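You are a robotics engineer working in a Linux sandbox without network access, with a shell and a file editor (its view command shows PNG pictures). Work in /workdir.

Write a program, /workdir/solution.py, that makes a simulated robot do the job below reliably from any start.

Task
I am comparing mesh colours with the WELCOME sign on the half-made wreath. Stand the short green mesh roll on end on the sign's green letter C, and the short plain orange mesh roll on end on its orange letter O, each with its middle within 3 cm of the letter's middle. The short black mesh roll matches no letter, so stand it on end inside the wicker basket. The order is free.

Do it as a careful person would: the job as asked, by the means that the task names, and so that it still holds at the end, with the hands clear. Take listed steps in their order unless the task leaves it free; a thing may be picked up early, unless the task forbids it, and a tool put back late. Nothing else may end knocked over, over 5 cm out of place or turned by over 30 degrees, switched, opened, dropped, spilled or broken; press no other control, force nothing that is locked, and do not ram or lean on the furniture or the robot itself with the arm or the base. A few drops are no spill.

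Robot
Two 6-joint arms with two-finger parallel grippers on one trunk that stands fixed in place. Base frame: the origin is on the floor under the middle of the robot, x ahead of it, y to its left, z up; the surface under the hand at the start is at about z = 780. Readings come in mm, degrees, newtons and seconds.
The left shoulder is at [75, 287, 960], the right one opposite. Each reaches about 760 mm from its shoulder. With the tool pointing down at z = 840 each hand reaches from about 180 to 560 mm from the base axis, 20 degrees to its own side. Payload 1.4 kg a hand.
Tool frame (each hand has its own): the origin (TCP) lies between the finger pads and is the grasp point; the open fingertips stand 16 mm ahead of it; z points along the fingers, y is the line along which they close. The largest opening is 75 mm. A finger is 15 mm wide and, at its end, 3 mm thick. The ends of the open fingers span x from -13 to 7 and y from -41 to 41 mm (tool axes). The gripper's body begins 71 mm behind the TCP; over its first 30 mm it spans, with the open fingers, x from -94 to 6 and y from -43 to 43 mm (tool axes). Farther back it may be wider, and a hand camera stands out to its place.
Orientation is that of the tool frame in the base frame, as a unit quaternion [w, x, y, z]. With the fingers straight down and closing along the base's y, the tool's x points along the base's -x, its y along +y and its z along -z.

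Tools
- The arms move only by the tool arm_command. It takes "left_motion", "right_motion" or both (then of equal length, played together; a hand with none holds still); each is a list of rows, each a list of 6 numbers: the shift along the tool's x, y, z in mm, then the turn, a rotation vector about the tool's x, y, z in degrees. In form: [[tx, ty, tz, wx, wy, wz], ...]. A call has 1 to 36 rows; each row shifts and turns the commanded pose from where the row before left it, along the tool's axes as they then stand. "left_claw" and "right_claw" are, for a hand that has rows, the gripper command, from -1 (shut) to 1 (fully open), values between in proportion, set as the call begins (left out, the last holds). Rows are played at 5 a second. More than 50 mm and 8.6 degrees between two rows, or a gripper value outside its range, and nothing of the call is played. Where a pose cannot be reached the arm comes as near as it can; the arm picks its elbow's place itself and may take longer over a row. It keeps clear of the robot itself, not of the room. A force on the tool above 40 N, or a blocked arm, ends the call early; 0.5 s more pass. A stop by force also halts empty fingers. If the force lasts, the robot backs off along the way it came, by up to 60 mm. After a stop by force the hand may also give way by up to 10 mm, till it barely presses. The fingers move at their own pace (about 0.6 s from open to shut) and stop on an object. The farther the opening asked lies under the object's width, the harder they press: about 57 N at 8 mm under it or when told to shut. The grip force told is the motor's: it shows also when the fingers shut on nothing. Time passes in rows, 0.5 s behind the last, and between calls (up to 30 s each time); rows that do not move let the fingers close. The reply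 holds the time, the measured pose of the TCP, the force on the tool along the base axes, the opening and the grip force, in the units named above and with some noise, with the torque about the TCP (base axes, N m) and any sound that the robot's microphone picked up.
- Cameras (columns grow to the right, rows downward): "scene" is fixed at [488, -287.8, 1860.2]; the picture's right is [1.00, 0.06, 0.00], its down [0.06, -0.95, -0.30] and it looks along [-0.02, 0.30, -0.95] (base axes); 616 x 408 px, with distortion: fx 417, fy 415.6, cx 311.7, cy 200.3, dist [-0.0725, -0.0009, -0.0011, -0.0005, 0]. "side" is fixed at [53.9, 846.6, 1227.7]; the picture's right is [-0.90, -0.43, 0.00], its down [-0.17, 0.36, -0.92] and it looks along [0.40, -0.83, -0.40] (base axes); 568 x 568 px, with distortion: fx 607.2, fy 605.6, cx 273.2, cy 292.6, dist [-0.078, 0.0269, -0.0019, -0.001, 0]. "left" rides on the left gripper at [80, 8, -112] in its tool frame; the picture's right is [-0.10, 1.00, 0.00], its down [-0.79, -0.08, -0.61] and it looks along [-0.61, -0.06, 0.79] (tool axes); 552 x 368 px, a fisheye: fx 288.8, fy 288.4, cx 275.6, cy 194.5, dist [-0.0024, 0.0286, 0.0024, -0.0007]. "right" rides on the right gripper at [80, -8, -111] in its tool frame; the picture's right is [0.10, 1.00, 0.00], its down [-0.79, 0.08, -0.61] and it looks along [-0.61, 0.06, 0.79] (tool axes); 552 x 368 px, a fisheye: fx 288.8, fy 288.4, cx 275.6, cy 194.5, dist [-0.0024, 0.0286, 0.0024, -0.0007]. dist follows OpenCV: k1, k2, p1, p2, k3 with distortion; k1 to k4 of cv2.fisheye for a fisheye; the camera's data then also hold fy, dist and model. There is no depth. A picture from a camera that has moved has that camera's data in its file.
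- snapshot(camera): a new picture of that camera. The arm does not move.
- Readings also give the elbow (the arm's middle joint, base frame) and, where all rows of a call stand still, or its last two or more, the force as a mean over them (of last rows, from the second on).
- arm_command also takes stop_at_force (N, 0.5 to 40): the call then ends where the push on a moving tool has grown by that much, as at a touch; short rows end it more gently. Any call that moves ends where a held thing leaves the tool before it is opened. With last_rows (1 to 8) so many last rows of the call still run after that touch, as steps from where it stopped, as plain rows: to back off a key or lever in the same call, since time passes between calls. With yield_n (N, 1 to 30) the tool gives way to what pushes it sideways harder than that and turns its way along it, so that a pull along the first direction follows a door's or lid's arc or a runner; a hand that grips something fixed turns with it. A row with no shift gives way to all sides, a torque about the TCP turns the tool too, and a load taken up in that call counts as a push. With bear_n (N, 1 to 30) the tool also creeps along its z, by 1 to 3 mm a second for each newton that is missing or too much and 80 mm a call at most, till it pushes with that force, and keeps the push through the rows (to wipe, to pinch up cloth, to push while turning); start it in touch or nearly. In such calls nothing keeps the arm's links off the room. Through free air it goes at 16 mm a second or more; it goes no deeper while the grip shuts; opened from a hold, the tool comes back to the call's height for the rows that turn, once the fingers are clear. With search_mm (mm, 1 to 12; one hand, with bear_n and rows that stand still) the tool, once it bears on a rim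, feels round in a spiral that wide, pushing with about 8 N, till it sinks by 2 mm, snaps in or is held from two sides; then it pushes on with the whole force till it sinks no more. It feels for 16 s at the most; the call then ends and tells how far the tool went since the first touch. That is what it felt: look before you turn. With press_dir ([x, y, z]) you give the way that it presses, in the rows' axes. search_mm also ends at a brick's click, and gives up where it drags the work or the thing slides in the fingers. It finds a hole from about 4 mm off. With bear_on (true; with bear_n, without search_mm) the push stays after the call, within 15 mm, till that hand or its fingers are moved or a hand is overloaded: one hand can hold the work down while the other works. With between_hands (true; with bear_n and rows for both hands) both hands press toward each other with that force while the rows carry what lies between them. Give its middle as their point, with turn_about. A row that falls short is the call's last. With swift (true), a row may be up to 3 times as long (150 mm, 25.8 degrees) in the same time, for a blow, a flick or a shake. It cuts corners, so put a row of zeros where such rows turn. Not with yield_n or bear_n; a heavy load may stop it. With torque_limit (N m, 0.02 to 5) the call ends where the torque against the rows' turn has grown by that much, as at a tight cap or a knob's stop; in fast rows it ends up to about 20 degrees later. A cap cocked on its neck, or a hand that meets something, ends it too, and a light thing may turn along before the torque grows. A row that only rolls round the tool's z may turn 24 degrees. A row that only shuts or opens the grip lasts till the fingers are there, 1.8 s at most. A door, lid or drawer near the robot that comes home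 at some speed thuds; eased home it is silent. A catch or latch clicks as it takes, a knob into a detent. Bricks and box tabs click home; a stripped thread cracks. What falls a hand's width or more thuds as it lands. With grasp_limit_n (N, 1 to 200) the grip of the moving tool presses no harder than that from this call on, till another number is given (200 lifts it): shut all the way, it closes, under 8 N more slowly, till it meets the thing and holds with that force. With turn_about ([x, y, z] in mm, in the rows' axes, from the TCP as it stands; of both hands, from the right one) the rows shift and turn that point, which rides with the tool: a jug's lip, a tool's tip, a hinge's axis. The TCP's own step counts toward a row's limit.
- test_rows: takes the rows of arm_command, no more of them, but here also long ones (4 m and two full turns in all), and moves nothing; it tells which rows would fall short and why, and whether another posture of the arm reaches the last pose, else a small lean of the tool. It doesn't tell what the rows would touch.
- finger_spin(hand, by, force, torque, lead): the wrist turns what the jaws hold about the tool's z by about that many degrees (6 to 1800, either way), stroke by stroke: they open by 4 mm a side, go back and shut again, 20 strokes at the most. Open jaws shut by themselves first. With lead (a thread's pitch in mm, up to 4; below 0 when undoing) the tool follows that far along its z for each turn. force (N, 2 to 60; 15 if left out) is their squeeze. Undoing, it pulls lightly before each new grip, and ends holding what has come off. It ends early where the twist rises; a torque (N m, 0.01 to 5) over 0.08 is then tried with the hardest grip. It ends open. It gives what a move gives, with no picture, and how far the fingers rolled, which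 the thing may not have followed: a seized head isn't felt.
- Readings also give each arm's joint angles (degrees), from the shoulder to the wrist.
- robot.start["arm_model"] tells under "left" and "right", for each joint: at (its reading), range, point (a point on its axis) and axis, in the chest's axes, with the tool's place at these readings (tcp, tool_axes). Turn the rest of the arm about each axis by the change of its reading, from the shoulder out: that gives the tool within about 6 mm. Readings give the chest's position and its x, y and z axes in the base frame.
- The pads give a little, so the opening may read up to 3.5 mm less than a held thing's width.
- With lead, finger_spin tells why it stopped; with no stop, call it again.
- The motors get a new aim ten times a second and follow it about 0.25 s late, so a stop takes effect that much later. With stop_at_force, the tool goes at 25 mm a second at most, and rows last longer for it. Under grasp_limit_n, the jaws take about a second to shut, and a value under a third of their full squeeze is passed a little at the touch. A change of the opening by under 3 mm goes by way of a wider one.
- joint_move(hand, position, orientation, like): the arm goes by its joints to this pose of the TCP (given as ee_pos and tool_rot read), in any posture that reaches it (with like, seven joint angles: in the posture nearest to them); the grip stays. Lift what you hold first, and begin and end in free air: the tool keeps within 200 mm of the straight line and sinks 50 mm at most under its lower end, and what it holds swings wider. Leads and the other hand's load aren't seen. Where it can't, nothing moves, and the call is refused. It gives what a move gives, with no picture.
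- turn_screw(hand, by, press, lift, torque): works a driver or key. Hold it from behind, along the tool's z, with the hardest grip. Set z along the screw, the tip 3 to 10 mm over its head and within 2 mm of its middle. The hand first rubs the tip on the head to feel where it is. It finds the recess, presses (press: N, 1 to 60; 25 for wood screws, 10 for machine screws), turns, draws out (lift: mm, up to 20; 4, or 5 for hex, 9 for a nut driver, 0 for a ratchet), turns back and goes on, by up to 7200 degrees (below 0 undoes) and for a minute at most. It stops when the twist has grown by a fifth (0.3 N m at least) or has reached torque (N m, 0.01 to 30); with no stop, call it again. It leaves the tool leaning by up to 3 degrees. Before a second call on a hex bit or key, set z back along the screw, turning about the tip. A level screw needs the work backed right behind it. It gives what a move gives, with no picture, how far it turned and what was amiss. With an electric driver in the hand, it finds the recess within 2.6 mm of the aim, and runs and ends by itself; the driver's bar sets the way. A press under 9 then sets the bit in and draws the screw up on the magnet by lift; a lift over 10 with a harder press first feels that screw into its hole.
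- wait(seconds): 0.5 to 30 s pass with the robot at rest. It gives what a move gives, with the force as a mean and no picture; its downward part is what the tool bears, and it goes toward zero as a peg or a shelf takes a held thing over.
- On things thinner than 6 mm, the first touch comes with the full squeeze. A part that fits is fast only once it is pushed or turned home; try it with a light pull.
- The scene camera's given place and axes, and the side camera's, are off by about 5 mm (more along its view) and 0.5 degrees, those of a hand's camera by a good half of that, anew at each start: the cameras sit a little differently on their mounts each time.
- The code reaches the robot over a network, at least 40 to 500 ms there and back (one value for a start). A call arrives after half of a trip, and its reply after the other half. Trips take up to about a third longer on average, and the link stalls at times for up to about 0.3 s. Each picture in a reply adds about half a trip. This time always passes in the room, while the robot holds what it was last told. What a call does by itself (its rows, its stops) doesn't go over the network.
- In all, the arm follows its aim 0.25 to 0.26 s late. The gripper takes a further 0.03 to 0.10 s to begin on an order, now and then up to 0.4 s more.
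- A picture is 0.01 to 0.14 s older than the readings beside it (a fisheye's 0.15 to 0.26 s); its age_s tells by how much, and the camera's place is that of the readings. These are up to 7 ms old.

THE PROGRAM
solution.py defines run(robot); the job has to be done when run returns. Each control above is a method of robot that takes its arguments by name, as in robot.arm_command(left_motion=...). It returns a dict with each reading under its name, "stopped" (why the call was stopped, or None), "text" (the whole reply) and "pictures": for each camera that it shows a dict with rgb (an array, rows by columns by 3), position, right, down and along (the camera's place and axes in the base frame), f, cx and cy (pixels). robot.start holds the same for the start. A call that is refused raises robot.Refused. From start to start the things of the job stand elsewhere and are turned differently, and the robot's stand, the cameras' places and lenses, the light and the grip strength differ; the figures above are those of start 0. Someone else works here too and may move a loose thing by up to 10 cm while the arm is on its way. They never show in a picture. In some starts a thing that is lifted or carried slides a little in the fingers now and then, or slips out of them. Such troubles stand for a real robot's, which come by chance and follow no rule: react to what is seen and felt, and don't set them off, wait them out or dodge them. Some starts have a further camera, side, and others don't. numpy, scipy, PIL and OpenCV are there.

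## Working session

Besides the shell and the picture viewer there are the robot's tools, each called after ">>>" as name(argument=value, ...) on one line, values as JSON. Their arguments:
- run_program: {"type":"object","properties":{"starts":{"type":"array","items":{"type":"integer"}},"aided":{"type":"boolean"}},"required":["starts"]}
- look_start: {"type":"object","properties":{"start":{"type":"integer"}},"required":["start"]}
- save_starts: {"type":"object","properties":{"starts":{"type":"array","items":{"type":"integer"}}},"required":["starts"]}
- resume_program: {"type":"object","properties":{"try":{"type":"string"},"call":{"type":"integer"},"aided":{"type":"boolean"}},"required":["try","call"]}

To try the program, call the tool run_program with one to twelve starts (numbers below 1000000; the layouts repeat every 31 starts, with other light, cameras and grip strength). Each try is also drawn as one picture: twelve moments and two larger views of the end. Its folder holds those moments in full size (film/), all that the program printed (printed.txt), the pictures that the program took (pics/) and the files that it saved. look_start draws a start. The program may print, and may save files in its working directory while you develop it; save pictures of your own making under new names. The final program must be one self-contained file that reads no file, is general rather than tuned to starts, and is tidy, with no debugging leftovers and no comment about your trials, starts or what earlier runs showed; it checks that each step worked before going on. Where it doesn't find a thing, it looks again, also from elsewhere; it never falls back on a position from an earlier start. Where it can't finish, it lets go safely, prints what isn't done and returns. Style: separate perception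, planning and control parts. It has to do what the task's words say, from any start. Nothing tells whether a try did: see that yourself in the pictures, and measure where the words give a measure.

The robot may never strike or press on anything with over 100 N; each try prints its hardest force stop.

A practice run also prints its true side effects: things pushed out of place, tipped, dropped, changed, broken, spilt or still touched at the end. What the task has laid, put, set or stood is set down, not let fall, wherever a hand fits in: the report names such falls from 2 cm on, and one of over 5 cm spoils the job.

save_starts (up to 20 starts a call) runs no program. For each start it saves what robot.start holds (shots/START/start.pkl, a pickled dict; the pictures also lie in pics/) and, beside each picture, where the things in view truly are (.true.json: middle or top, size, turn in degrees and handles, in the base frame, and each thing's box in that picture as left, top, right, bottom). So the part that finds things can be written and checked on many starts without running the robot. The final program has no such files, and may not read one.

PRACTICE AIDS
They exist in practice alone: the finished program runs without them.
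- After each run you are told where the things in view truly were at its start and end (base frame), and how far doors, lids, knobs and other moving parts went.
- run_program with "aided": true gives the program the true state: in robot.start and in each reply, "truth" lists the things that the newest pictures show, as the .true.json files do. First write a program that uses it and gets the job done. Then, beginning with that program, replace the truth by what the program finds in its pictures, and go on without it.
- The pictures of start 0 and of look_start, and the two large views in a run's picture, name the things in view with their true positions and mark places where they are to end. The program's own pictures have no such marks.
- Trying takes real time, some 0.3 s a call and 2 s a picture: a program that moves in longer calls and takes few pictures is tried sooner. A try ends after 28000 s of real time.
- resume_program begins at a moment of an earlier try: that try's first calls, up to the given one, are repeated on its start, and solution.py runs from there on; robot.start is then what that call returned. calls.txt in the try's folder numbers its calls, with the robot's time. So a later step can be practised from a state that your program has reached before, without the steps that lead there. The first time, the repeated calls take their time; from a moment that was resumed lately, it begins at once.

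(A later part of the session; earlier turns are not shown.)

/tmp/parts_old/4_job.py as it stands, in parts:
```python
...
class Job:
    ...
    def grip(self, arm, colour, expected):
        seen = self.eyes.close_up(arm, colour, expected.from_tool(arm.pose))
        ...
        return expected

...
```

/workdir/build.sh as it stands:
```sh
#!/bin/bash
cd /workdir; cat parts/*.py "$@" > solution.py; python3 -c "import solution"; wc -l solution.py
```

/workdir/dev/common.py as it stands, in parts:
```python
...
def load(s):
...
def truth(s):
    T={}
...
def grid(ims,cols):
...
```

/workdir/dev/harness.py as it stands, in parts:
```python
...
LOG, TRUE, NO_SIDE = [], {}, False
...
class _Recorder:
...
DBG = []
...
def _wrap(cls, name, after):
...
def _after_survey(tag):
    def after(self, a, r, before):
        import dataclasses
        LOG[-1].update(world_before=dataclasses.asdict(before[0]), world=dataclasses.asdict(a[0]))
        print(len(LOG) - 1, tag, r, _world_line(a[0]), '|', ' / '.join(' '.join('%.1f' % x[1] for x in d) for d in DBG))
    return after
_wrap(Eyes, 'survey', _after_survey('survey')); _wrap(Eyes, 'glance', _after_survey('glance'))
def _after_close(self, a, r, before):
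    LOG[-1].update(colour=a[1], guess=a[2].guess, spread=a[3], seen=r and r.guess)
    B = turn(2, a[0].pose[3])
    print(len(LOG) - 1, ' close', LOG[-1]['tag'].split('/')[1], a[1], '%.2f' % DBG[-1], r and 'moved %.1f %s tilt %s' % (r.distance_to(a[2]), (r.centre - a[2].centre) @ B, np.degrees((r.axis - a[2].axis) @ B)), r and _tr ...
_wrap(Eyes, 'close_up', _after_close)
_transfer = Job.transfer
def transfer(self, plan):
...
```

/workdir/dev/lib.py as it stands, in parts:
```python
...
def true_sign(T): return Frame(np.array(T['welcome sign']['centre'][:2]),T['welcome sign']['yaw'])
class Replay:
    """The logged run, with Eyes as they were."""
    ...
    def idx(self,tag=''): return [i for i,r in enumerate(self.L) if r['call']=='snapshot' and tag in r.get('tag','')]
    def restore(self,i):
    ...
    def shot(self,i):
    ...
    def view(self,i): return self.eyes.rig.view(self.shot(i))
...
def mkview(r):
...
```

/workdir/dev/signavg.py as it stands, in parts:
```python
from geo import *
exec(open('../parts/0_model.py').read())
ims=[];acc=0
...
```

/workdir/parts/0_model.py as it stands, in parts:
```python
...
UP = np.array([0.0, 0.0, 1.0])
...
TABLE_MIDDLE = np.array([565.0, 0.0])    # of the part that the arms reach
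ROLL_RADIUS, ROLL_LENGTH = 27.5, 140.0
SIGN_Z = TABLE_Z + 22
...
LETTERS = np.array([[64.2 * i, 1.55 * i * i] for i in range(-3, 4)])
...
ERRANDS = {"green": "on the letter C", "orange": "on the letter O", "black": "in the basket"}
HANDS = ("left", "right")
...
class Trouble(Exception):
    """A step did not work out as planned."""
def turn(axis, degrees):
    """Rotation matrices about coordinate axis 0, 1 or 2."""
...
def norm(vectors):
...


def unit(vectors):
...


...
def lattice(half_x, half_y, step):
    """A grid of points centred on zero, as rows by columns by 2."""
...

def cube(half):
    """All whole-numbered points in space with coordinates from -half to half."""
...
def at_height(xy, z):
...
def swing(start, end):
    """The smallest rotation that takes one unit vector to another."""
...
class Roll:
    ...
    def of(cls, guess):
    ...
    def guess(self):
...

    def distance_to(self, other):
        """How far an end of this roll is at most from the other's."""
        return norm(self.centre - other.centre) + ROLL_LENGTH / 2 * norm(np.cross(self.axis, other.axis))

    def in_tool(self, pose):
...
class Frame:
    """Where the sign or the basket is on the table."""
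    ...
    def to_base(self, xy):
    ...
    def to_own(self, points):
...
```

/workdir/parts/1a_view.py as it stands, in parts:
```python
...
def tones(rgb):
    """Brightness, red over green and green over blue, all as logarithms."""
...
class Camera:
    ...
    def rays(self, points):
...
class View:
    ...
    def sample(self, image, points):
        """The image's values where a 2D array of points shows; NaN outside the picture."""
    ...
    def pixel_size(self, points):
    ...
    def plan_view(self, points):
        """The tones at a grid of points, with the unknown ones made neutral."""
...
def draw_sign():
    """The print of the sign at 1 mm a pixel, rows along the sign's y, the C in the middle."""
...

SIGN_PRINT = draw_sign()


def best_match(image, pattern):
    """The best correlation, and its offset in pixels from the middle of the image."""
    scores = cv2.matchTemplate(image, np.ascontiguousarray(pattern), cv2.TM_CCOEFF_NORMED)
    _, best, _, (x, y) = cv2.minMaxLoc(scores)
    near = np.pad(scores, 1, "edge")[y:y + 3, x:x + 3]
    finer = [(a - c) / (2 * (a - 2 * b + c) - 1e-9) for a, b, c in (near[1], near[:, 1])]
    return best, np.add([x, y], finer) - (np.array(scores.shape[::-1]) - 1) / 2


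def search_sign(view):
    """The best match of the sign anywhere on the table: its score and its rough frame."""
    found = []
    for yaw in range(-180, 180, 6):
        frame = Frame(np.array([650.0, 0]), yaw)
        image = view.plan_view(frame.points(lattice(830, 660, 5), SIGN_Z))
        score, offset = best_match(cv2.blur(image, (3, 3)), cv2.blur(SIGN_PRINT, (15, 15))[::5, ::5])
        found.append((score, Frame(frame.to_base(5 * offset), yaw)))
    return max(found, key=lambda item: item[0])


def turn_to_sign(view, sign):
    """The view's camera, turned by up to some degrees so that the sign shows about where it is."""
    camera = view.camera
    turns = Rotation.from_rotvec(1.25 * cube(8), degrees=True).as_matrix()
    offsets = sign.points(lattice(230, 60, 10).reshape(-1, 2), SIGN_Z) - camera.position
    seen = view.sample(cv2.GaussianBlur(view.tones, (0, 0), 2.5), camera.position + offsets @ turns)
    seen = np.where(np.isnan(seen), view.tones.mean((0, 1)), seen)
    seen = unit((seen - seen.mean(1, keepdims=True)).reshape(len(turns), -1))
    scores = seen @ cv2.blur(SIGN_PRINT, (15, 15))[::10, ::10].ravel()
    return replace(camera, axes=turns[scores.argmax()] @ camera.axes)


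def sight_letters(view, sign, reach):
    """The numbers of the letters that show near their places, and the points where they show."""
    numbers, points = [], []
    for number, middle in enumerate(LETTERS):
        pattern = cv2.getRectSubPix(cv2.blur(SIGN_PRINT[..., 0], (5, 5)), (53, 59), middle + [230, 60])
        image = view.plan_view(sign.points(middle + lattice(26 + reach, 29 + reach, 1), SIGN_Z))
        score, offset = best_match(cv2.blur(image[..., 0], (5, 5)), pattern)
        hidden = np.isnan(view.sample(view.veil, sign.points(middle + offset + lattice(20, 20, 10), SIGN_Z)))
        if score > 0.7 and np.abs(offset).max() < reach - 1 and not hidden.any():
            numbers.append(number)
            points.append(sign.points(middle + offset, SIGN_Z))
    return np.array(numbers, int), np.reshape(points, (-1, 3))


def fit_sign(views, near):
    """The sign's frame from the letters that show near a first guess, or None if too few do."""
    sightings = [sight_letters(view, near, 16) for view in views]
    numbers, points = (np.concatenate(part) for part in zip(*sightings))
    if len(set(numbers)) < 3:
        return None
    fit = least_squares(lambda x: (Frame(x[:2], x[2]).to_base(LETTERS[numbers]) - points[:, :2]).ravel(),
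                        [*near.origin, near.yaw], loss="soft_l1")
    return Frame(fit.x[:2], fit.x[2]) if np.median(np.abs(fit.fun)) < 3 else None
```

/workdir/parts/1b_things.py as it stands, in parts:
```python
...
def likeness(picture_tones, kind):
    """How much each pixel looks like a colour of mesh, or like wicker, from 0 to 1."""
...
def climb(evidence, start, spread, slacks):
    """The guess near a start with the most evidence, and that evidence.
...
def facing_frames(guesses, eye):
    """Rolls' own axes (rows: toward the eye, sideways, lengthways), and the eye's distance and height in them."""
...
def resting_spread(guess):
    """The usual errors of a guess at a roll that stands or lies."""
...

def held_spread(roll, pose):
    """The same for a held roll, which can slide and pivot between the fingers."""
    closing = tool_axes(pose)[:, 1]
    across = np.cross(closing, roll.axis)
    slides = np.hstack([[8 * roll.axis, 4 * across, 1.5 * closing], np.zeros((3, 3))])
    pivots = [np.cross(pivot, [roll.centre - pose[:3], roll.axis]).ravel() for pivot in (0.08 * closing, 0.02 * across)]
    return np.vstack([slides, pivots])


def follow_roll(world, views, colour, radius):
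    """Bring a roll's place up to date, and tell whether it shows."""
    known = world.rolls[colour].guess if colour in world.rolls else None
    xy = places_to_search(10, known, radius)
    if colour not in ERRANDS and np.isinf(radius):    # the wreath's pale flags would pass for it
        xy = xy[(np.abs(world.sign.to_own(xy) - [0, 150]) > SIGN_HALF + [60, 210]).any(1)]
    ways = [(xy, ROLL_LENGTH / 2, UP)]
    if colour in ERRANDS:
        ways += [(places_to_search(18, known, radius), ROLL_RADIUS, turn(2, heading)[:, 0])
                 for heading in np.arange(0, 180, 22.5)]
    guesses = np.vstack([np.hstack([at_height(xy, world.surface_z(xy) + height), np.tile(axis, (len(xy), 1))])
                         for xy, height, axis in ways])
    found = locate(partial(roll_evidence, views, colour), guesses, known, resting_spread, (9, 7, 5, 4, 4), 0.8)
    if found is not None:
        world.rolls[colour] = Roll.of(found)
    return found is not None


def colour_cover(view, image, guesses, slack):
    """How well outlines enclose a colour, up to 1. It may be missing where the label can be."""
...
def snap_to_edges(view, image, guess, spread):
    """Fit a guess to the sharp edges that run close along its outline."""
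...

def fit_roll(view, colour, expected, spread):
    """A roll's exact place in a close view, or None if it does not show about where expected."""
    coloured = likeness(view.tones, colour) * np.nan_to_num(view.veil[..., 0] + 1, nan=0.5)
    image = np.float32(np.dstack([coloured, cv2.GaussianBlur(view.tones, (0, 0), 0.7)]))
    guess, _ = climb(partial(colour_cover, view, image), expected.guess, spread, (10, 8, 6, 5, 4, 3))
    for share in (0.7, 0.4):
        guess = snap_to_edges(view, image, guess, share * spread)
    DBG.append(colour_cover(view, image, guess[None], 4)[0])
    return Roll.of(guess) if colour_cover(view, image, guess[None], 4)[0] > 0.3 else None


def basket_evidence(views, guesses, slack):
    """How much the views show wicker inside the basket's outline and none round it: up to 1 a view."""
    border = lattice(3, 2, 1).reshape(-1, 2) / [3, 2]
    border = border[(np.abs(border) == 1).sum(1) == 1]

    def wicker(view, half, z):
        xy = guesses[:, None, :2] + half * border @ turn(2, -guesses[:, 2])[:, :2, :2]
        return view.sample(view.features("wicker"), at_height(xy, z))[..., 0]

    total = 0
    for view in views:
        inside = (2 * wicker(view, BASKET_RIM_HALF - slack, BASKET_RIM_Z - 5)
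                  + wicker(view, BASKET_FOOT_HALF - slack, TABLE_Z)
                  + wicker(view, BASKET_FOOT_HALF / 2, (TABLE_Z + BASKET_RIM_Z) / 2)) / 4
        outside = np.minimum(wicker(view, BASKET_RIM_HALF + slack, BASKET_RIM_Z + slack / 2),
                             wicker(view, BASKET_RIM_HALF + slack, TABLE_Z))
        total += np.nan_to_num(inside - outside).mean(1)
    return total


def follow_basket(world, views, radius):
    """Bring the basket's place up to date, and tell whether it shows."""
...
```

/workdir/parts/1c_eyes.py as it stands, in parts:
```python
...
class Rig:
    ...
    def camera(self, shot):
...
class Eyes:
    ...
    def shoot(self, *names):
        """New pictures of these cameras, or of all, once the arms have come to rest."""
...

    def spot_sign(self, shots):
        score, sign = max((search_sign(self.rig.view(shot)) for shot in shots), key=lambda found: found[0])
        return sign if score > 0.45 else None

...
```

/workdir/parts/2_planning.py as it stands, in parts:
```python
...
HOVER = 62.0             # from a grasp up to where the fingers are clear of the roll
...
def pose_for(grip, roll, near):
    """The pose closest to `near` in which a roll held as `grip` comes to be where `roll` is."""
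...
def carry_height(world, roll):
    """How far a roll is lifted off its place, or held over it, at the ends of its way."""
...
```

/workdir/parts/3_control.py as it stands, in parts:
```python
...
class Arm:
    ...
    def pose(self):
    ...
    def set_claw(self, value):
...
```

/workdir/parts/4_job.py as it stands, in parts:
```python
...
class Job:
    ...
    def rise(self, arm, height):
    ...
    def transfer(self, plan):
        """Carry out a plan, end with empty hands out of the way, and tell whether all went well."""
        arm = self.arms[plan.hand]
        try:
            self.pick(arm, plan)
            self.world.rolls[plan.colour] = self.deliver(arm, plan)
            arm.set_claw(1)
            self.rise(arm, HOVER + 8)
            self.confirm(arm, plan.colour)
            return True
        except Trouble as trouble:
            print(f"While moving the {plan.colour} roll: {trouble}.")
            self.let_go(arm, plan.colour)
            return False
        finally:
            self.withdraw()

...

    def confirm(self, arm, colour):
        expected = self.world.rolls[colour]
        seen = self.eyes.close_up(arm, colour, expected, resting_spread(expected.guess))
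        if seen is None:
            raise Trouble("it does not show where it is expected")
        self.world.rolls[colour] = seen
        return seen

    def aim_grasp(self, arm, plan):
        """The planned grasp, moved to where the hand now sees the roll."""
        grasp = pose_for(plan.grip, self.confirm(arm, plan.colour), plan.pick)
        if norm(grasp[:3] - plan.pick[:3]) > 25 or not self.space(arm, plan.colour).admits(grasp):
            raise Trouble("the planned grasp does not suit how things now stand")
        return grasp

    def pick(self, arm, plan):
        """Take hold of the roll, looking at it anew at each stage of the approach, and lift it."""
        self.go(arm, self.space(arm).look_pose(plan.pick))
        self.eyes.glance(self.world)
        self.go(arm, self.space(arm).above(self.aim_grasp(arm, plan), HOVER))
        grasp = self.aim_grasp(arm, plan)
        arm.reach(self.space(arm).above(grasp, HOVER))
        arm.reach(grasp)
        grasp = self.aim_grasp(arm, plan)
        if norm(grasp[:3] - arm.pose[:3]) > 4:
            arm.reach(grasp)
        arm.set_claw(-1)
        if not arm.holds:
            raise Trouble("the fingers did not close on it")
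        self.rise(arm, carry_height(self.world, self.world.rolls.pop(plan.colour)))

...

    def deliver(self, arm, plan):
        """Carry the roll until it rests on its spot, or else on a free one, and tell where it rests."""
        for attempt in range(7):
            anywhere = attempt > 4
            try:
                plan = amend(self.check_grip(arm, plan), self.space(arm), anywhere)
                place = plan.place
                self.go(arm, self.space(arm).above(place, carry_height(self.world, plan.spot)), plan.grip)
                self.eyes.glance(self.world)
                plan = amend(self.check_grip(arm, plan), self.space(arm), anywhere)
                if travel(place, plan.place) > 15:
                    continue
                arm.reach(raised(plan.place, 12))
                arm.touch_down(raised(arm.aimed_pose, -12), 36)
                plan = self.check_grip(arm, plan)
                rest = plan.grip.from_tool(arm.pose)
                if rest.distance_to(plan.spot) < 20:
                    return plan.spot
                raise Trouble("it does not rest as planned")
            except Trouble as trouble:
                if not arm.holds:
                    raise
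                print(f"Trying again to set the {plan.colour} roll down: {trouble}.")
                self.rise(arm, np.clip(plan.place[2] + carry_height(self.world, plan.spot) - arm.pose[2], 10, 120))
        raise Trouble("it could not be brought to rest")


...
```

```bash
cd /workdir/dev && cat > t_track.py <<'E'
from lib import *
def grain(view):
    b=view.tones[...,0]
    return np.float32(np.clip(cv2.GaussianBlur(b,(0,0),S1)-cv2.GaussianBlur(b,(0,0),S2),-CL,CL)+view.veil[...,0])
S1,S2,CL=2,7,0.15
def track(before,after,grip):
    random=np.random.default_rng(0)
    (frame,),_,height=facing_frames(grip.guess[None],before.camera.position)
    own=random.normal(size=(3000,3))*[1,1,1.6]
    own/=np.maximum(norm(own[:,:2])/ROLL_RADIUS,np.abs(own[:,2])/(ROLL_LENGTH/2))[:,None]
    normals=unit(own*np.where(np.abs(own[:,2:])>ROLL_LENGTH/2-.01,UP,1-UP))@frame
    points=grip.centre+own@frame
    pattern=before.sample(grain(before),points[None])[0]
    keep=np.isfinite(pattern)&((unit(before.camera.position-points)*normals).sum(1)>0.35)
    points,pattern=points[keep][:500],pattern[keep][:500]
    image=grain(after)
    across=np.cross([0,1,0],grip.axis)
    def score(m):
        seen=after.sample(image,points@turn(1,-m[:,2])+(m[:,:2]@[grip.axis,across])[:,None])
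        ok=np.isfinite(seen);seen=np.nan_to_num(seen)
        return seen@pattern/np.sqrt((seen**2).sum(1)*(ok@pattern**2+pattern@pattern)/2+1e-9)
    m=np.array(list(product(np.arange(-36,24,1.5),np.arange(-9,10,3),np.arange(-18,19,3))))
    s=score(m);best=m[s.argmax()];second=s[np.abs(m[:,0]-best[0])>8].max()
    for step in (1,0.4):
        m=best+cube(3)*[.7,1,1]*step;s=score(m)-1e-4*norm(m[:,1:])**2;best=m[s.argmax()]
    return best,s.max(),second,score(np.zeros((1,3)))[0],keep.sum()
for d in sorted(sum([glob.glob('/workdir/runs/'+a) for a in sys.argv[1:]],[])):
    R=Replay(os.path.basename(d));ref=None
    for i in R.idx('close_up'):
        r=R.L[i]
        if 'deliver' not in r['tag']: ref=None;continue
        R.restore(i);v=R.view(i);h=R.shot(i).name;v.camera=R.eyes.rig.cameras[h]
        if ref is None: ref=v;grip=Roll.of(r['guess']).in_tool(R.job.arms[h].pose);print('\n',R.run,r['colour'],'%.0f'%R.job.arms[h].pose[5],end=': ');continue
        t=time.time();b,s,s2,s0,n=track(ref,v,grip);print(b,'%.2f %.2f %.2f'%(s,s2,s0),end=' | ')
print(n,time.time()-t)
E
python3 t_track.py '01[45]*'
```

```text
 014_start76 orange 15: [ 0.  0.  0.] 0.95 0.55 0.95 | [ 0.  0.  0.] 0.95 0.54 0.95 | 
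 014_start76 black 81: [ 0.6 -0.4 -0.4] 0.90 0.59 0.90 | [ 0.3 -0.4  0. ] 0.91 0.61 0.91 | 
 014_start76 green 16: [ 0.  0.  0.] 0.97 0.57 0.97 | [ 0.  0.  0.] 0.98 0.55 0.98 | 
 014_start77 orange 15: [-0.3  0.   0.8] 0.83 0.61 0.83 | [-0.3  0.   0.8] 0.83 0.62 0.83 | 
 014_start77 black 26: [ 0.  0.  0.] 0.92 0.78 0.92 | [-0.8 -1.   1.4] 0.40 0.37 0.37 | 
 014_start77 green 11: [ 0.  0.  0.] 0.97 0.53 0.97 | [ 0.  0.  0.] 0.97 0.53 0.97 | 
 015_start115 black 54: [ 0.4 -0.6 -0.6] 0.83 0.62 0.83 | [ 0.1  0.2 -0.2] 0.73 0.63 0.72 | 
 015_start115 green 12: [ 0.3  0.  -0.8] 0.97 0.56 0.97 | [ 0.3  0.  -0.8] 0.97 0.53 0.97 | 
 015_start115 orange 10: [ 0.  0.  0.] 0.94 0.61 0.94 | [ 0.  0.  0.] 0.94 0.61 0.94 | 
 015_start116 orange 25: [ 0.  0.  0.] 0.94 0.59 0.94 | [ 0.  0.  0.] 0.94 0.60 0.94 | 
 015_start116 black 80: [ 0.6 -0.4 -0.4] 0.92 0.52 0.92 | [ 0.  0.  0.] 0.88 0.52 0.88 | 
 015_start120 orange 12: [ 0.  0.  0.] 0.96 0.58 0.96 | [ 0.  0.  0.] 0.96 0.58 0.96 | 
 015_start120 black 57: [-0.3  0.4  0.4] 0.83 0.64 0.83 | [-0.6  0.8  0.4] 0.85 0.69 0.85 | 
 015_start120 green 15: [ 0.   0.4  0. ] 0.94 0.55 0.94 | [ 0.   0.4  0. ] 0.94 0.55 0.94 | 
 015_start122 black 57: [ 0.7 -1.  -1. ] 0.91 0.73 0.90 | [ 0.7 -1.  -1. ] 0.91 0.73 0.90 | [ 0.7 -1.  -1. ] 0.91 0.73 0.90 | [ 0.7 -1.  -1. ] 0.89 0.75 0.87 | 
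 015_start122 orange 10: [-0.4 -2.  -1.8] 0.93 0.61 0.82 | [-0.4 -2.  -1.8] 0.93 0.62 0.82 | 
 015_start122 green 12: [-1.1  1.  -4.4] 0.73 0.58 -0.13 | [-0.8  1.4 -5.2] 0.72 0.57 -0.13 | 
 015_start132 black 66: [-0.8  0.8  0.4] 0.93 0.75 0.92 | [-1.3  1.8  1.4] 0.93 0.77 0.90 | 
 015_start132 orange 16: [ 0.  0.  0.] 0.98 0.64 0.98 | [-1.2 -1.4  3.2] 0.88 0.55 0.80 | 
 015_start132 green 11: [ 0.  0.  0.] 0.96 0.62 0.96 | [ 0.  0.  0.] 0.96 0.62 0.96 | 
 015_start134 black 65: [ 0.  0.  0.] 0.94 0.82 0.94 | [ 0.  0.  0.] 0.93 0.82 0.93 | 
 015_start134 green 10: [-12.3  -0.6  -2.2] 0.86 0.50 0.01 | [-12.3  -0.6  -2.2] 0.86 0.50 0.00 | [-12.3  -0.6  -2.2] 0.85 0.51 0.01 | [-12.3  -0.6  -2.2] 0.85 0.49 0.02 | 
 015_start134 orange 10: [ 0.   0.4  0. ] 0.94 0.55 0.94 | [-3.9  0.  -2.2] 0.85 0.51 0.07 | 
 015_start137 black 80: [-1.4 -0.6 -2. ] 0.91 0.46 0.31 | [-1.1 -1.  -1.6] 0.89 0.45 0.29 | 
 015_start137 orange 16: [ 0.  0.  0.] 0.91 0.61 0.91 | [ 0.  0.  0.] 0.92 0.61 0.92 | 
 015_start137 orange 9: [ 0.  0.  0.] 0.98 0.60 0.98 | [ 0.  0.  0.] 0.98 0.59 0.98 | 
 015_start137 green 11: [ 0.  0.  0.] 0.94 0.52 0.94 | [ 0.  0.  0.] 0.92 0.52 0.92 | 
 015_start150 orange 15: [ 0.  0.  0.] 0.92 0.52 0.92 | [ 0.   0.4  0. ] 0.93 0.52 0.93 | 
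 015_start150 black 56: [-0.8  1.2  0.8] 0.92 0.65 0.92 | [ 0.  0.  1.] 0.93 0.67 0.89 | 734 0.26593470573425293
```

```bash
cd /workdir/dev && cat > mkdata.py <<'E'
from lib import *
# surveys/glances and close-ups of logged runs, as plain data
S,C=[],[]
for d in sorted(sum([glob.glob('/workdir/runs/'+a) for a in sys.argv[1:]],[])):
    if not os.path.exists(d+'/log.pkl'): continue
    R=Replay(os.path.basename(d)); groups={}
    def raw(i):
        R.restore(i); sh=R.shot(i); v=R.view(i); lens={k:x for k,x in v.camera.lens.items() if k!='rgb'}
        return dict(name=sh.name,rgb=sh.rgb,lens=lens,pos=v.camera.position,axes=v.camera.axes,veil=np.isnan(v.veil),
                    pose=R.job.arms[sh.name].pose if sh.name in HANDS else None)
    for i in R.idx('look_round')+R.idx('glance'): groups.setdefault(R.L[i]['group'],[]).append(i)
    for _,g in sorted(groups.items()):
        S.append(dict(run=R.run,i=g[-1],tag=R.L[g[0]]['tag'],views=[raw(i) for i in g],true=R.L[g[-1]]['true'],world=next((x['world_before'] for x in R.L[g[-1]:] if 'world_before' in x),None),sign0=next(x['world_before']['sign'] for x in R.L if 'world_before' in x)))
    for k,i in enumerate(R.idx('confirm')):
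        C.append(dict(run=R.run,i=i,tag=R.L[i]['tag'],view=raw(i),true=R.L[i]['true'],colour=R.L[i]['colour'],guess=R.L[i]['guess']))
pickle.dump(S,open('/workdir/out/surveys2.pkl','wb'));pickle.dump(C,open('/workdir/out/close2.pkl','wb'));print(len(S),len(C))
E
python3 mkdata.py '01[45]*'
cat > t_sign2.py <<'E'
from lib import *
S=pickle.load(open('/workdir/out/surveys2.pkl','rb'))
def sign_evidence(views, guesses, slack):
    own = lattice(230, 60, 12).reshape(-1, 2)
    pattern = cv2.GaussianBlur(SIGN_PRINT, (0, 0), slack)[2::12, 2::12][:,:].reshape(-1,3) if 0 else cv2.remap(cv2.GaussianBlur(SIGN_PRINT, (0, 0), slack),np.float32(own+[230,60])[None],None,cv2.INTER_LINEAR)[0]
    pattern=unit(((pattern-pattern.mean(0))).ravel())
    points = at_height(guesses[:, None, :2] + own @ turn(2, -guesses[:, 2])[:, :2, :2], SIGN_Z)
    out=[]
    for view in views:
        sg=0.6*slack/view.pixel_size(points[0,0])
        seen = view.sample(cv2.GaussianBlur(view.tones,(0,0),sg)+view.veil, points)
        ok=np.isfinite(seen);seen=np.nan_to_num(seen)
        seen=ok*(seen-seen.sum(1,keepdims=True)/(ok.sum(1,keepdims=True)+1e-9))
        out.append(unit(seen.reshape(len(guesses),-1))@pattern)
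    return np.array(out)
for s in S[::2]:
    V=[mkview(r) for r in s['views']];k=np.r_[s['sign0']['origin'],s['sign0']['yaw']];F=Frame(k[:2],k[2])
    ev=lambda g,sl:(np.maximum(sign_evidence(V[:3],g,sl),0)**2).sum(0)
    t=time.time();f,sc=climb(ev,k,np.diag([6,6,2]),(8,6,5,4));t=time.time()-t
    alt=np.array([np.r_[F.to_base(np.array(o,float)),k[2]] for o in [(64,0),(-64,0),(20,0),(-20,0),(0,20),(0,-20)]])
    print(s['run'][4:],s['i'],s['tag'][-6:],np.round(100*sign_evidence(V,k[None],4)[:,0]),'%.2f'%sc,f-k,np.round(100*ev(alt,4)))
print(t)
E
python3 t_sign2.py
```

```text
107 116
start76 40 _round [ 82.  81.  48.  86.] 1.70 [-5.5  1.2 -0.2] [   2.    0.   47.   66.   35.  118.]
start76 65 glance [ 63.  22.  37.  70.] 0.73 [-9.9  2.  -3.1] [  2.   0.  17.  22.  12.  55.]
start76 90 glance [ 68.  72.  53.  61.] 1.37 [-5.6 -0.4 -0.5] [  5.   0.  50.  40.  30.  83.]
start76 129 _round [ 68.  74.  39.  61.] 1.26 [-5.5  1.  -0.5] [  3.   0.  41.  48.  31.  90.]
start76 154 glance [38. 53. -3. 46.] 0.49 [-6.4  1.6  0. ] [  2.   1.  15.  20.  10.  32.]
start77 40 _round [ 84.  81.  79.  81.] 2.07 [-2.9 -0.4  0.3] [   3.    0.   74.   81.   45.  103.]
start77 65 glance [ 64.  12.  59.  73.] 0.81 [-3.5  0.1 -0.1] [  3.   0.  26.  30.  16.  46.]
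start77 90 glance [ 77.  75.  59.  74.] 1.54 [-2.  -1.4  0.4] [  2.   0.  64.  47.  48.  80.]
start77 129 _round [ 77.  73.  64.  74.] 1.61 [-3.5 -1.2  0. ] [  3.   0.  65.  56.  38.  92.]
start77 155 glance [ 38.  51.   4.  61.] 0.45 [-4.7 -1.3  0.9] [  0.   3.  10.  21.   6.  27.]
start115 40 _round [ 59.  81.  61.  83.] 1.56 [-6.2 -1.6  0.6] [   1.    0.   53.   54.   32.  106.]
start115 65 glance [ 59.  84.  58.  83.] 1.44 [-2.8 -1.3  0.6] [  1.   2.  53.  57.  32.  70.]
start115 92 glance [ 59.  81.  59.  83.] 1.38 [-2.7  1.2 -0.1] [  1.   0.  41.  63.  44.  84.]
start115 130 _round [ 48.  71.  55.  46.] 1.15 [-5.9 -1.3  0.8] [  0.   2.  38.  50.  32.  83.]
start115 155 glance [46. -2. 39. 38.] 0.38 [-4.5 -0.   0. ] [  0.   0.  16.  16.  11.  30.]
start116 40 _round [ 48.  80.  52.  85.] 1.42 [-8.6  0.8  0.6] [   1.    0.   42.   55.   26.  104.]
start116 65 glance [ 46.  43.  34.  72.] 0.64 [-15.2   4.9  -1.3] [  2.   0.  16.  25.  24.  50.]
start116 90 glance [ 48.  70.  50.  50.] 1.21 [-7.9 -1.   0.5] [  1.   0.  37.  35.  27.  90.]
start116 128 _round [ 48.  72.  40.  50.] 1.11 [-8.5 -0.4  0.4] [  1.   0.  39.  41.  25.  90.]
start116 142 _round [ 48.  73.  36.  50.] 1.08 [-8.4 -0.5  0.4] [  1.   0.  39.  40.  25.  88.]
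start120 40 _round [ 84.  88.  48.  85.] 1.77 [-2.2  0.8  0.9] [  2.   1.  48.  74.  44.  99.]
start120 65 glance [ 32.   4.  40.  60.] 0.45 [-14.3   6.8   0.1] [  0.   0.   8.  16.   7.  33.]
start120 93 glance [ 35.  82.  21.  53.] 0.84 [ 0.5 -0.  -0. ] [  1.   0.  30.  30.  26.  38.]
start120 131 _round [ 35.  82.  49.  52.] 1.07 [-2.9  1.5  0.8] [  0.   0.  34.  48.  32.  70.]
start120 156 glance [ 31.  61.   6.  50.] 0.51 [-3.7  0.6  1. ] [  0.   2.  13.  20.   8.  27.]
start122 40 _round [ 65.  82.  50.  35.] 1.54 [-7.1 -1.6  0.3] [   1.    0.   49.   51.   30.  119.]
start122 65 glance [ 65.  84.  55.  35.] 1.53 [-3.5  0.2  0.5] [  1.   0.  44.  58.  32.  84.]
start122 93 _round [ 65.  80.  46.  35.] 1.49 [-7.9 -0.5  0.2] [   1.    0.   42.   54.   27.  118.]
start122 118 glance [ 42.  63.   0.  35.] 0.64 [-3.4 -3.   0.2] [  3.   0.  28.  25.  16.  36.]
start122 144 glance [ 50.  72.  37.  31.] 0.95 [-3.5  0.  -0.1] [  2.   1.  37.  39.  29.  54.]
start122 181 _round [ 49.  52.  45.  30.] 0.81 [-9.4  0.1  0.8] [  0.   4.  33.  39.  24.  75.]
start132 46 glance [ 84.  88.  80.  86.] 2.18 [-2.1  0.5  0.2] [  2.   1.  68.  74.  51.  92.]
start132 87 _round [ 84.  85.  56.  86.] 1.88 [-3.3  1.1  0.4] [   2.    0.   56.   76.   44.  116.]
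start132 112 glance [ 47.  23.  44.  58.] 0.56 [-10.5   1.    1.6] [  1.   1.  14.  22.   9.  43.]
start132 135 glance [ 48.  79.  53.  59.] 1.22 [-4.6 -1.3  0.4] [  1.   0.  49.  35.  31.  82.]
start132 172 _round [ 38.  66.  45.  44.] 0.87 [-6.4  1.   0.8] [  0.   1.  28.  40.  22.  66.]
start134 46 glance [ 65.  40.  51.  85.] 1.16 [-11.3   6.9  -0.3] [  1.   2.  32.  62.  21.  90.]
start134 84 _round [ 65.  59.  45.  85.] 1.41 [-11.8   2.6  -0.6] [   0.    2.   36.   66.   24.  119.]
start134 109 glance [ 50.   0.  39.  55.] 0.52 [-11.5  10.6  -0.1] [  1.   1.  15.  34.  16.  32.]
start134 138 _round [ 49.  48.  42.  46.] 0.97 [-12.6   4.3  -0.6] [  0.   2.  21.  54.  22.  82.]
start134 163 glance [ 49.   5.  27.  37.] 0.38 [-11.6   8.2  -0.9] [  0.   0.  12.  23.  11.  27.]
start134 188 _round [ 46.  48.  40.  37.] 0.81 [-15.2   2.4   1. ] [  0.   0.  24.  38.  33.  77.]
start137 46 glance [ 48.  81.  58.  34.] 1.38 [-3.8 -3.3  0.6] [  2.   0.  58.  39.  28.  77.]
start137 85 _round [ 48.  80.  58.  34.] 1.36 [-4.7 -2.7  0.5] [  2.   0.  54.  63.  27.  84.]
start137 110 glance [ 41.  39.  42.  36.] 0.54 [-4.   5.2 -1.3] [  3.   0.  18.  29.  18.  28.]
start137 134 glance [ 43.  76.  48.  37.] 1.03 [-2.   0.6  0.6] [  2.   0.  34.  46.  30.  59.]
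start137 174 _round [ 41.  73.  49.  38.] 1.07 [-4.9 -3.4  0.3] [  2.   0.  52.  37.  27.  73.]
start137 199 glance [ 37.  53.   2.  35.] 0.46 [-3.6 -3.7  0.4] [  0.   1.  17.  18.  12.  27.]
start150 40 _round [ 60.  66.  75.  65.] 1.46 [-4.1 -2.3  0.3] [  2.   1.  61.  65.  30.  75.]
start150 65 glance [ 56.  20.  57.  53.] 0.72 [-2.   2.5 -0.3] [  3.   0.  21.  32.  15.  33.]
start150 92 _round [ 54.  62.  41.  48.] 1.11 [-10.3  -1.5   0.6] [  2.   0.  38.  31.  24.  93.]
start150 119 glance [ 54.  65.  25.  48.] 0.93 [-4.9 -6.1  0.2] [  4.   0.  47.  22.  21.  47.]
start150 145 _round [ 54.  59.  47.  48.] 1.16 [-10.7  -1.7   0.3] [  2.   0.  38.  32.  24.  95.]
start150 159 _round [ 54.  59.  47.  48.] 1.17 [-11.3  -1.8  -0.1] [  2.   0.  39.  31.  24.  96.]
0.45355868339538574
```

```bash
cd /workdir && cp -r parts parts_v1 && python3 - <<'E'
import re
def sub(f,a,b,n=1):
    s=open(f).read(); assert s.count(a)>=1,(f,a); open(f,'w').write(s.replace(a,b) if n==0 else s.replace(a,b,n))
def between(f,a,b,new):
    s=open(f).read(); i=s.index(a); j=s.index(b,i) if b else len(s); open(f,'w').write(s[:i]+new+s[j:])
f='parts/1a_view.py'
between(f,'def search_sign(view):','def turn_to_sign','''def search_sign(views, near, reach, half_turn, enough):
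    """The rough frame of the sign's best match within a distance and a turn of a frame, or None."""
    pattern, found = cv2.blur(SIGN_PRINT, (15, 15))[::5, ::5], [(enough, None)]
    for view, yaw in product(views, near.yaw + np.arange(-half_turn, half_turn + 1, 6)):
        frame = Frame(near.origin, yaw)
        image = view.plan_view(frame.points(lattice(230 + reach, 60 + reach, 5), SIGN_Z))
        score, offset = best_match(cv2.blur(image, (3, 3)), pattern)
        found.append((score, Frame(frame.to_base(5 * offset), yaw)))
    return max(found, key=lambda item: item[0])[1]


''')
open(f,'a').write('''

def follow_sign(world, views):
    """Bring the sign's place up to date if it has clearly been moved, and tell whether it shows."""
    rough = search_sign(views, world.sign, 130, 36, 0.3)
    if rough is None:
        return False
    sign = fit_sign(views, rough) or rough
    shift = norm(sign.to_base(LETTERS[3:5]) - world.sign.to_base(LETTERS[3:5])).max()
    if shift > (30 if sign is rough else 15):
        world.sign = sign
    return True
''')
f='parts/1b_things.py'
between(f,'def held_spread','def follow_roll','')
between(f,'def fit_roll','def basket_evidence','''def fit_roll(view, colour, expected):
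    """A resting roll's exact place in a close view, or None if it does not show about where expected."""
    coloured = likeness(view.tones, colour) * np.nan_to_num(view.veil[..., 0] + 1, nan=0.5)
    image = np.float32(np.dstack([coloured, cv2.GaussianBlur(view.tones, (0, 0), 0.7)]))
    spread = resting_spread(expected.guess)
    guess, _ = climb(partial(colour_cover, view, image), expected.guess, spread, (10, 8, 6, 5, 4, 3))
    for share in (0.7, 0.4):
        guess = snap_to_edges(view, image, guess, share * spread)
    DBG.append(colour_cover(view, image, guess[None], 4)[0])
    return Roll.of(guess) if colour_cover(view, image, guess[None], 4)[0] > 0.3 else None


def weave(view):
    """An image of the fine pattern of light and dark, such as the mesh has."""
    fine, coarse = (cv2.GaussianBlur(view.tones[..., 0], (0, 0), blur) for blur in (2, 7))
    return np.clip(fine - coarse, -0.15, 0.15) + view.veil[..., 0]


class Hold:
    """Follows a held roll's slides by its pattern. All places and views are in tool axes."""

    def __init__(self, grip, view):
        own = np.random.default_rng(0).normal(size=(3000, 3)) * [1, 1, 1.6]
        own /= np.maximum(norm(own[:, :2]) / ROLL_RADIUS, np.abs(own[:, 2]) / (ROLL_LENGTH / 2))[:, None]
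        on_end = np.isclose(np.abs(own[:, 2:]), ROLL_LENGTH / 2)
        axes = swing(UP, grip.axis).T
        points, normals = grip.centre + own @ axes, unit(own * np.where(on_end, UP, 1 - UP)) @ axes
        (pattern,) = view.sample(weave(view), points[None])
        shown = np.isfinite(pattern) & ((unit(view.camera.position - points) * normals).sum(1) > 0.35)
        self.first_grip, self.points, self.pattern = grip, points[shown][:500], pattern[shown][:500]
        self.ways = np.array([grip.axis, np.cross([0, 1, 0], grip.axis)])
        self.slide = np.zeros(3)    # along the roll, across it, and the pivot between the fingers

    @property
    def grip(self):
        pivot = turn(1, self.slide[2])
        return Roll(pivot @ self.first_grip.centre + self.slide[:2] @ self.ways, pivot @ self.first_grip.axis)

    def update(self, view):
        image, pattern = weave(view), self.pattern

        def matches(slides):
            seen = view.sample(image, self.points @ turn(1, -slides[:, 2]) + (slides[:, :2] @ self.ways)[:, None])
            due = (np.isfinite(seen) + 1) @ pattern ** 2 / 2
            return unit(np.nan_to_num(seen)) @ pattern / np.sqrt(due + 1e-9)

        slides = np.array(list(product(np.arange(-39, 40, 1.5), range(-9, 10, 3), range(-21, 22, 3))))
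        for step in (1, 0.4):
            slides = slides[matches(slides).argmax()] + step * cube(3)
        best = slides[matches(slides).argmax()]
        score, old_score = matches(np.array([best, self.slide]))
        DBG.append((best, score, old_score))
        if score > max(0.5, old_score + 0.15):
            self.slide = best


''')
f='parts/1c_eyes.py'
between(f,'    def spot_sign',None,'''    def views(self, shots):
        return [self.rig.view(shot) for shot in shots]

    def spot_sign(self, shots):
        return search_sign(self.views(shots), Frame(TABLE_MIDDLE + [85, 0], 0), 600, 180, 0.45)

    def survey(self, world, shots, radius=np.inf):
        """Search for each thing this far from where it was, and tell which of the job's do not show."""
        views = self.views(shots)
        seen = {"sign": follow_sign(world, views), "basket": follow_basket(world, views, radius)}
        for colour in (*ERRANDS, "white") if np.isinf(radius) else list(world.rolls):
            seen[colour] = follow_roll(world, views, colour, radius)
        return [name for name, shows in seen.items() if not shows and name != "white"]

    def glance(self, world):
        """Follow what has been moved a little. What the arm hides is taken to be where it was."""
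        self.survey(world, self.shoot(), 130)

    def close_up(self, arm, colour, expected):
        """The roll as a hand's camera sees it from close by, or None if it is not about there."""
        return fit_roll(self.rig.view(*self.shoot(arm.hand)), colour, expected)

    def view_of_fingers(self, arm):
        """A new view of a hand's camera, in tool axes."""
        view = self.rig.view(*self.shoot(arm.hand))
        view.camera = self.rig.cameras[arm.hand]
        return view
''')
f='parts/0_model.py'
sub(f,'''    def distance_to(self''','''    def settled(self):
        """The roll after it is let go: one that leans a little rights itself."""
        foot = self.foot
        return Roll.on_end(foot, foot[2] - ROLL_RADIUS * norm(self.axis[:2])) if self.stands else self

    def distance_to(self''')
f='parts/4_job.py'
sub(f,'''            self.pick(arm, plan)
            self.world.rolls[plan.colour] = self.deliver(arm, plan)
            arm.set_claw(1)
            self.rise(arm, HOVER + 8)
            self.confirm(arm, plan.colour)
''','''            hold = self.pick(arm, plan)
            self.world.rolls[plan.colour] = self.deliver(arm, plan, hold).settled()
            arm.set_claw(1)
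            self.rise(arm, HOVER + 8)
            self.confirm(arm, plan.colour)
''')
between(f,'    def confirm','        if norm(grasp[:3] - plan.pick','''    def confirm(self, arm, colour):
        seen = self.eyes.close_up(arm, colour, self.world.rolls[colour])
        if seen is None:
            raise Trouble("it does not show where it is expected")
        return seen

    def aim_grasp(self, arm, plan):
        """The planned grasp, moved to where the hand now sees the roll."""
        roll = self.world.rolls[plan.colour] = self.confirm(arm, plan.colour)
        grasp = pose_for(plan.grip, roll, plan.pick)
''')
between(f,'        self.rise(arm, carry_height(self.world, self.world.rolls.pop','    def deliver','''        roll = self.world.rolls.pop(plan.colour)
        grip = roll.in_tool(arm.pose)
        between_pads = np.array([1, 0, 1])
        hold = Hold(Roll(grip.centre * between_pads, unit(grip.axis * between_pads)), self.eyes.view_of_fingers(arm))
        self.rise(arm, carry_height(self.world, roll))
        return hold

    def check_grip(self, arm, plan, hold):
        """The plan, with the grip brought up to date if the roll has slid in the fingers."""
        hold.update(self.eyes.view_of_fingers(arm))
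        if not arm.holds:
            raise Trouble("it is no longer in the fingers")
        return replace(plan, grip=hold.grip)

''')
sub(f,'def deliver(self, arm, plan)','def deliver(self, arm, plan, hold)')
sub(f,'self.check_grip(arm, plan)','self.check_grip(arm, plan, hold)',0)
sub(f,'return plan.spot','return rest')
f='dev/harness.py'
sub(f,"_wrap(Eyes, 'survey', _after_survey('survey')); _wrap(Eyes, 'glance', _after_survey('glance'))","_wrap(Eyes, 'survey', _after_survey('survey'))")
sub(f,"print(len(LOG) - 1, tag, r,","print(len(LOG) - 1, 'glance' if len(a) > 2 else 'survey', r,")
sub(f,", spread=a[3]","")
sub(f,"_transfer = Job.transfer","""def _after_hold(self, a, r, before):
    LOG[-1].update(grip=self.grip.guess, first_grip=self.first_grip.guess)
    print(len(LOG) - 1, ' hold', self.slide, 'best %s %.2f old %.2f' % DBG[-1])
_wrap(Hold, 'update', _after_hold)
_transfer = Job.transfer""")
E
./build.sh dev/harness.py
cat > dev/t_sign3.py <<'E'
from lib import *
S=pickle.load(open('/workdir/out/surveys2.pkl','rb'))
res=[]
for s in S:
    V=[mkview(r) for r in s['views']];F=Frame(**s['sign0'])
    for n in (3,4):
        t=time.time();ro=search_sign(V[:n],F,130,36,.3);ex=ro and fit_sign(V[:n],ro);t=time.time()-t
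        sh=[-1 if g is None else norm(g.to_base(LETTERS[3:5])-F.to_base(LETTERS[3:5])).max() for g in (ro,ex)]
        res.append(sh)
        if sh[0]<0 or sh[0]>17 or sh[1]>9: print(s['run'],s['i'],s['tag'],n,np.array(sh))
res=np.array(res);print(t,(res<0).sum(0),np.percentile(res,[50,90,100],axis=0))
E
cd dev; python3 t_sign3.py
```

```text
1653 solution.py
014_start76 65 transfer/deliver/glance 3 [ 19.5  19. ]
015_start115 111 transfer/deliver/glance 3 [ 17.4   8. ]
015_start115 111 transfer/deliver/glance 4 [ 17.4   1. ]
015_start115 136 transfer/pick/glance 3 [ 16.6   9.2]
015_start115 155 transfer/deliver/glance 3 [ 17.4  11.2]
015_start115 155 transfer/deliver/glance 4 [17.4 -1. ]
015_start115 174 look_round 3 [ 4.4  9.6]
015_start116 65 transfer/deliver/glance 3 [ 19.8  20.5]
015_start116 135 look_round 3 [ 14.8  12.8]
015_start116 135 look_round 4 [ 14.8  12.3]
015_start116 149 look_round 3 [ 14.   12.8]
015_start120 65 transfer/deliver/glance 3 [ 18.8  20.3]
015_start120 65 transfer/deliver/glance 4 [ 18.8  20.3]
015_start122 181 look_round 3 [ 19.3  13.7]
015_start122 181 look_round 4 [ 19.3  13.7]
015_start134 40 look_round 3 [ 10.7   9.3]
015_start134 46 transfer/pick/glance 3 [19.9 -1. ]
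015_start134 65 transfer/deliver/glance 3 [ 22.8  24.4]
015_start134 84 look_round 3 [ 14.9  15.2]
015_start134 90 transfer/pick/glance 3 [ 21.9  19.6]
015_start134 109 transfer/deliver/glance 3 [ 23.2  23.8]
015_start134 109 transfer/deliver/glance 4 [ 23.2  23.8]
015_start134 119 transfer/deliver/glance 3 [22.7 -1. ]
015_start134 119 transfer/deliver/glance 4 [22.7 -1. ]
015_start134 138 look_round 3 [ 15.8  15.9]
015_start134 138 look_round 4 [ 15.8  15.2]
015_start134 144 transfer/pick/glance 3 [ 23.4  24.1]
015_start134 144 transfer/pick/glance 4 [ 23.4  24.1]
015_start134 163 transfer/deliver/glance 3 [36.7 -1. ]
015_start134 163 transfer/deliver/glance 4 [36.7 -1. ]
015_start134 188 look_round 3 [ 22.3  21.8]
015_start134 188 look_round 4 [ 22.3  21.8]
015_start137 110 transfer/deliver/glance 4 [ 22.9  17.8]
015_start150 119 transfer/deliver/glance 3 [ 11.1  10.2]
015_start150 119 transfer/deliver/glance 4 [ 11.1   9.2]
015_start150 152 look_round 3 [ 13.2  11.9]
0.7378759384155273 [  0  48] [[  6.8   2.5]
 [ 17.4  11.7]
 [ 36.7  24.4]]
```

```bash
cd /workdir && cat > dev/ed.py <<'E'
def sub(f,a,b,n=1):
    f='/workdir/'+f;s=open(f).read(); assert s.count(a)>=1,(f,a); open(f,'w').write(s.replace(a,b) if n==0 else s.replace(a,b,n))
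def between(f,a,b,new):
    f='/workdir/'+f;s=open(f).read(); i=s.index(a); j=s.index(b,i) if b else len(s); open(f,'w').write(s[:i]+new+s[j:])
E
cd dev && python3 - <<'E'
from ed import *
f='parts/1a_view.py'
between(f,'def best_match','def turn_to_sign','''def correlate(image, pattern):
    return cv2.matchTemplate(image, np.ascontiguousarray(pattern), cv2.TM_CCOEFF_NORMED)


def peak(scores):
    """The best of a grid of scores, and its offset in steps from the middle of the grid."""
    _, best, _, (x, y) = cv2.minMaxLoc(scores)
    near = np.pad(scores, 1, "edge")[y:y + 3, x:x + 3]
    finer = [(a - c) / (2 * (a - 2 * b + c) - 1e-9) for a, b, c in (near[1], near[:, 1])]
    return best, np.add([x, y], finer) - (np.array(scores.shape[::-1]) - 1) / 2


def search_sign(views, near, reach=0, half_turn=0):
    """The sign's best match within a distance and a turn of a frame: its score and its rough frame."""
    pattern, found = cv2.blur(SIGN_PRINT, (15, 15))[::5, ::5], []
    for yaw in near.yaw + np.arange(-half_turn, half_turn + 1, 6):
        frame = Frame(near.origin, yaw)
        points = frame.points(lattice(230 + reach, 60 + reach, 5), SIGN_Z)
        matches = [correlate(cv2.blur(view.plan_view(points), (3, 3)), pattern) for view in views]
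        score, offset = peak((np.maximum(matches, 0) ** 2).sum(0))
        found.append((score, Frame(frame.to_base(5 * offset), yaw)))
    return max(found, key=lambda item: item[0])


''')
sub(f,"best_match(cv2.blur(image[..., 0], (5, 5)), pattern)","peak(correlate(cv2.blur(image[..., 0], (5, 5)), pattern))")
between(f,'def fit_sign',None,'''def fit_sign(views, near):
    """The sign's frame from a rough one and the letters that show."""
    sightings = [(view.camera, *sight_letters(view, near, 16)) for view in views]

    def misfits(x):
        letters = Frame(near.origin + x[:2], near.yaw + x[2]).points(LETTERS, SIGN_Z)
        misses = [camera.rays(letters[numbers]) - camera.rays(points) for camera, numbers, points in sightings]
        return np.append(np.degrees(np.vstack(misses)) / 0.4, x / [10, 10, 3])

    x = least_squares(misfits, np.zeros(3), loss="soft_l1").x
    return Frame(near.origin + x[:2], near.yaw + x[2])


def follow_sign(world, views):
    """Bring the sign's place up to date if another is clearly better, and tell whether it shows."""
    score, rough = search_sign(views, world.sign, 130, 36)
    DBG.append([(0, score), (0, search_sign(views, world.sign)[0])])
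    if score > max(SIGN_SHOWS, 1.8 * search_sign(views, world.sign)[0]):
        world.sign = fit_sign(views, rough)
    return score > SIGN_SHOWS
''')
sub(f,"SIGN_PRINT = draw_sign()\n","SIGN_PRINT = draw_sign()\nSIGN_SHOWS = 0.2    # the least score of a true match\n")
sub('parts/1c_eyes.py',"        return search_sign(self.views(shots), Frame(TABLE_MIDDLE + [85, 0], 0), 600, 180, 0.45)","        score, sign = search_sign(self.views(shots), Frame(TABLE_MIDDLE + [85, 0], 0), 600, 180)\n        return sign if score > SIGN_SHOWS else None")
E
cat > t_sign3.py <<'E'
from lib import *
from multiprocessing import Pool
cv2.setNumThreads(1)
S=pickle.load(open('/workdir/out/surveys2.pkl','rb'))
def one(k):
    s=S[k];res=[]
    V=[mkview(r) for r in s['views']];F=Frame(**s['sign0'])
    for n in (3,4):
        sc,ro=search_sign(V[:n],F,130,36);ex=fit_sign(V[:n],ro);old=search_sign(V[:n],F)[0]
        sh=[norm(g.to_base(LETTERS[3:5])-F.to_base(LETTERS[3:5])).max() for g in (ro,ex)]
        alt=[sc/search_sign(V[:n],Frame(F.to_base(np.array(o)),F.yaw))[0] for o in [(15,0),(0,20),(0,-20),(0,-30)]]
        res.append(sh+[10*sc,sc/old]+alt)
        if sc/old>1.4: print(s['run'],s['i'],s['tag'],n,np.array(res[-1]))
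    return res
res=np.vstack(Pool(2).map(one,range(len(S))));print(np.percentile(res,[0,10,50,90,100],axis=0))
E
python3 t_sign3.py
```

```text
015_start120 65 transfer/deliver/glance 3 [ 17.9  16.    4.9   1.7   3.8   7.6   1.4   2. ]
015_start134 138 look_round 3 [ 15.1   9.3  10.3   1.5   3.2   4.1   1.2   1.7]
015_start116 65 transfer/deliver/glance 3 [ 17.8  17.7   6.6   1.4   2.8   2.9   1.2   1.5]
015_start116 149 look_round 3 [ 13.1   7.9  12.1   1.4   2.2   3.9   1.1   1.6]
[[  0.8   0.3   4.2   1.    1.3   2.4   1.    1.3]
 [  2.4   1.5   6.9   1.    1.6   3.1   1.2   1.7]
 [  5.6   4.3  13.    1.1   2.    3.9   1.5   2.2]
 [ 11.5   7.7  21.8   1.2   2.4   4.8   1.9   2.8]
 [ 21.5  17.7  29.8   1.7   3.8   7.6   2.3   3.6]]
```

```bash
cd /workdir && sed -i 's/1.8 \* search_sign/2 * search_sign/' parts/1a_view.py && ./build.sh dev/harness.py && cat > dev/summ.py <<'E'
# summary of aided runs: end errors, troubles, slides
from lib import *
for d in sorted(sum([glob.glob('/workdir/runs/'+a) for a in sys.argv[1:]],[])):
    if not os.path.exists(d+'/log.pkl'): continue
    L=pickle.load(open(d+'/log.pkl','rb'));T=L[-1]['true'];o=[]
    if T:
        S=true_sign(T)
        for c,g in (('green',(1.1,.9)),('orange',(68.8,4.2))):
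            e=S.to_own(np.array(T[f'narrow {c} mesh roll']['centre']))-g;o.append('%s %s=%.0f'%(c[0],e,norm(e)))
    txt=open(d+'/out.txt').read().split('\n')
    import re
    sl=[(l.split()[0],l.split('hold')[1].split('best')[0].strip()) for l in txt if ' hold ' in l]
    sl=[s for k,s in enumerate(sl) if max(abs(float(x)) for x in s[1].strip('[]').split())>5 and s[1]!=sl[k-1][1]]
    cov=[float(l.split()[4]) for l in txt if ' close ' in l]
    hs=[float(l.split()[-3]) for l in txt if ' hold ' in l]
    print(os.path.basename(d),'L%d'%(int(d.split('start')[-1].split('_')[0])%31),*o,'plans',sum('PLAN' in l for l in txt),'mincover',min(cov+[9]),'minhold',min(hs+[9]),sl)
E
```

```text
1658 solution.py
```

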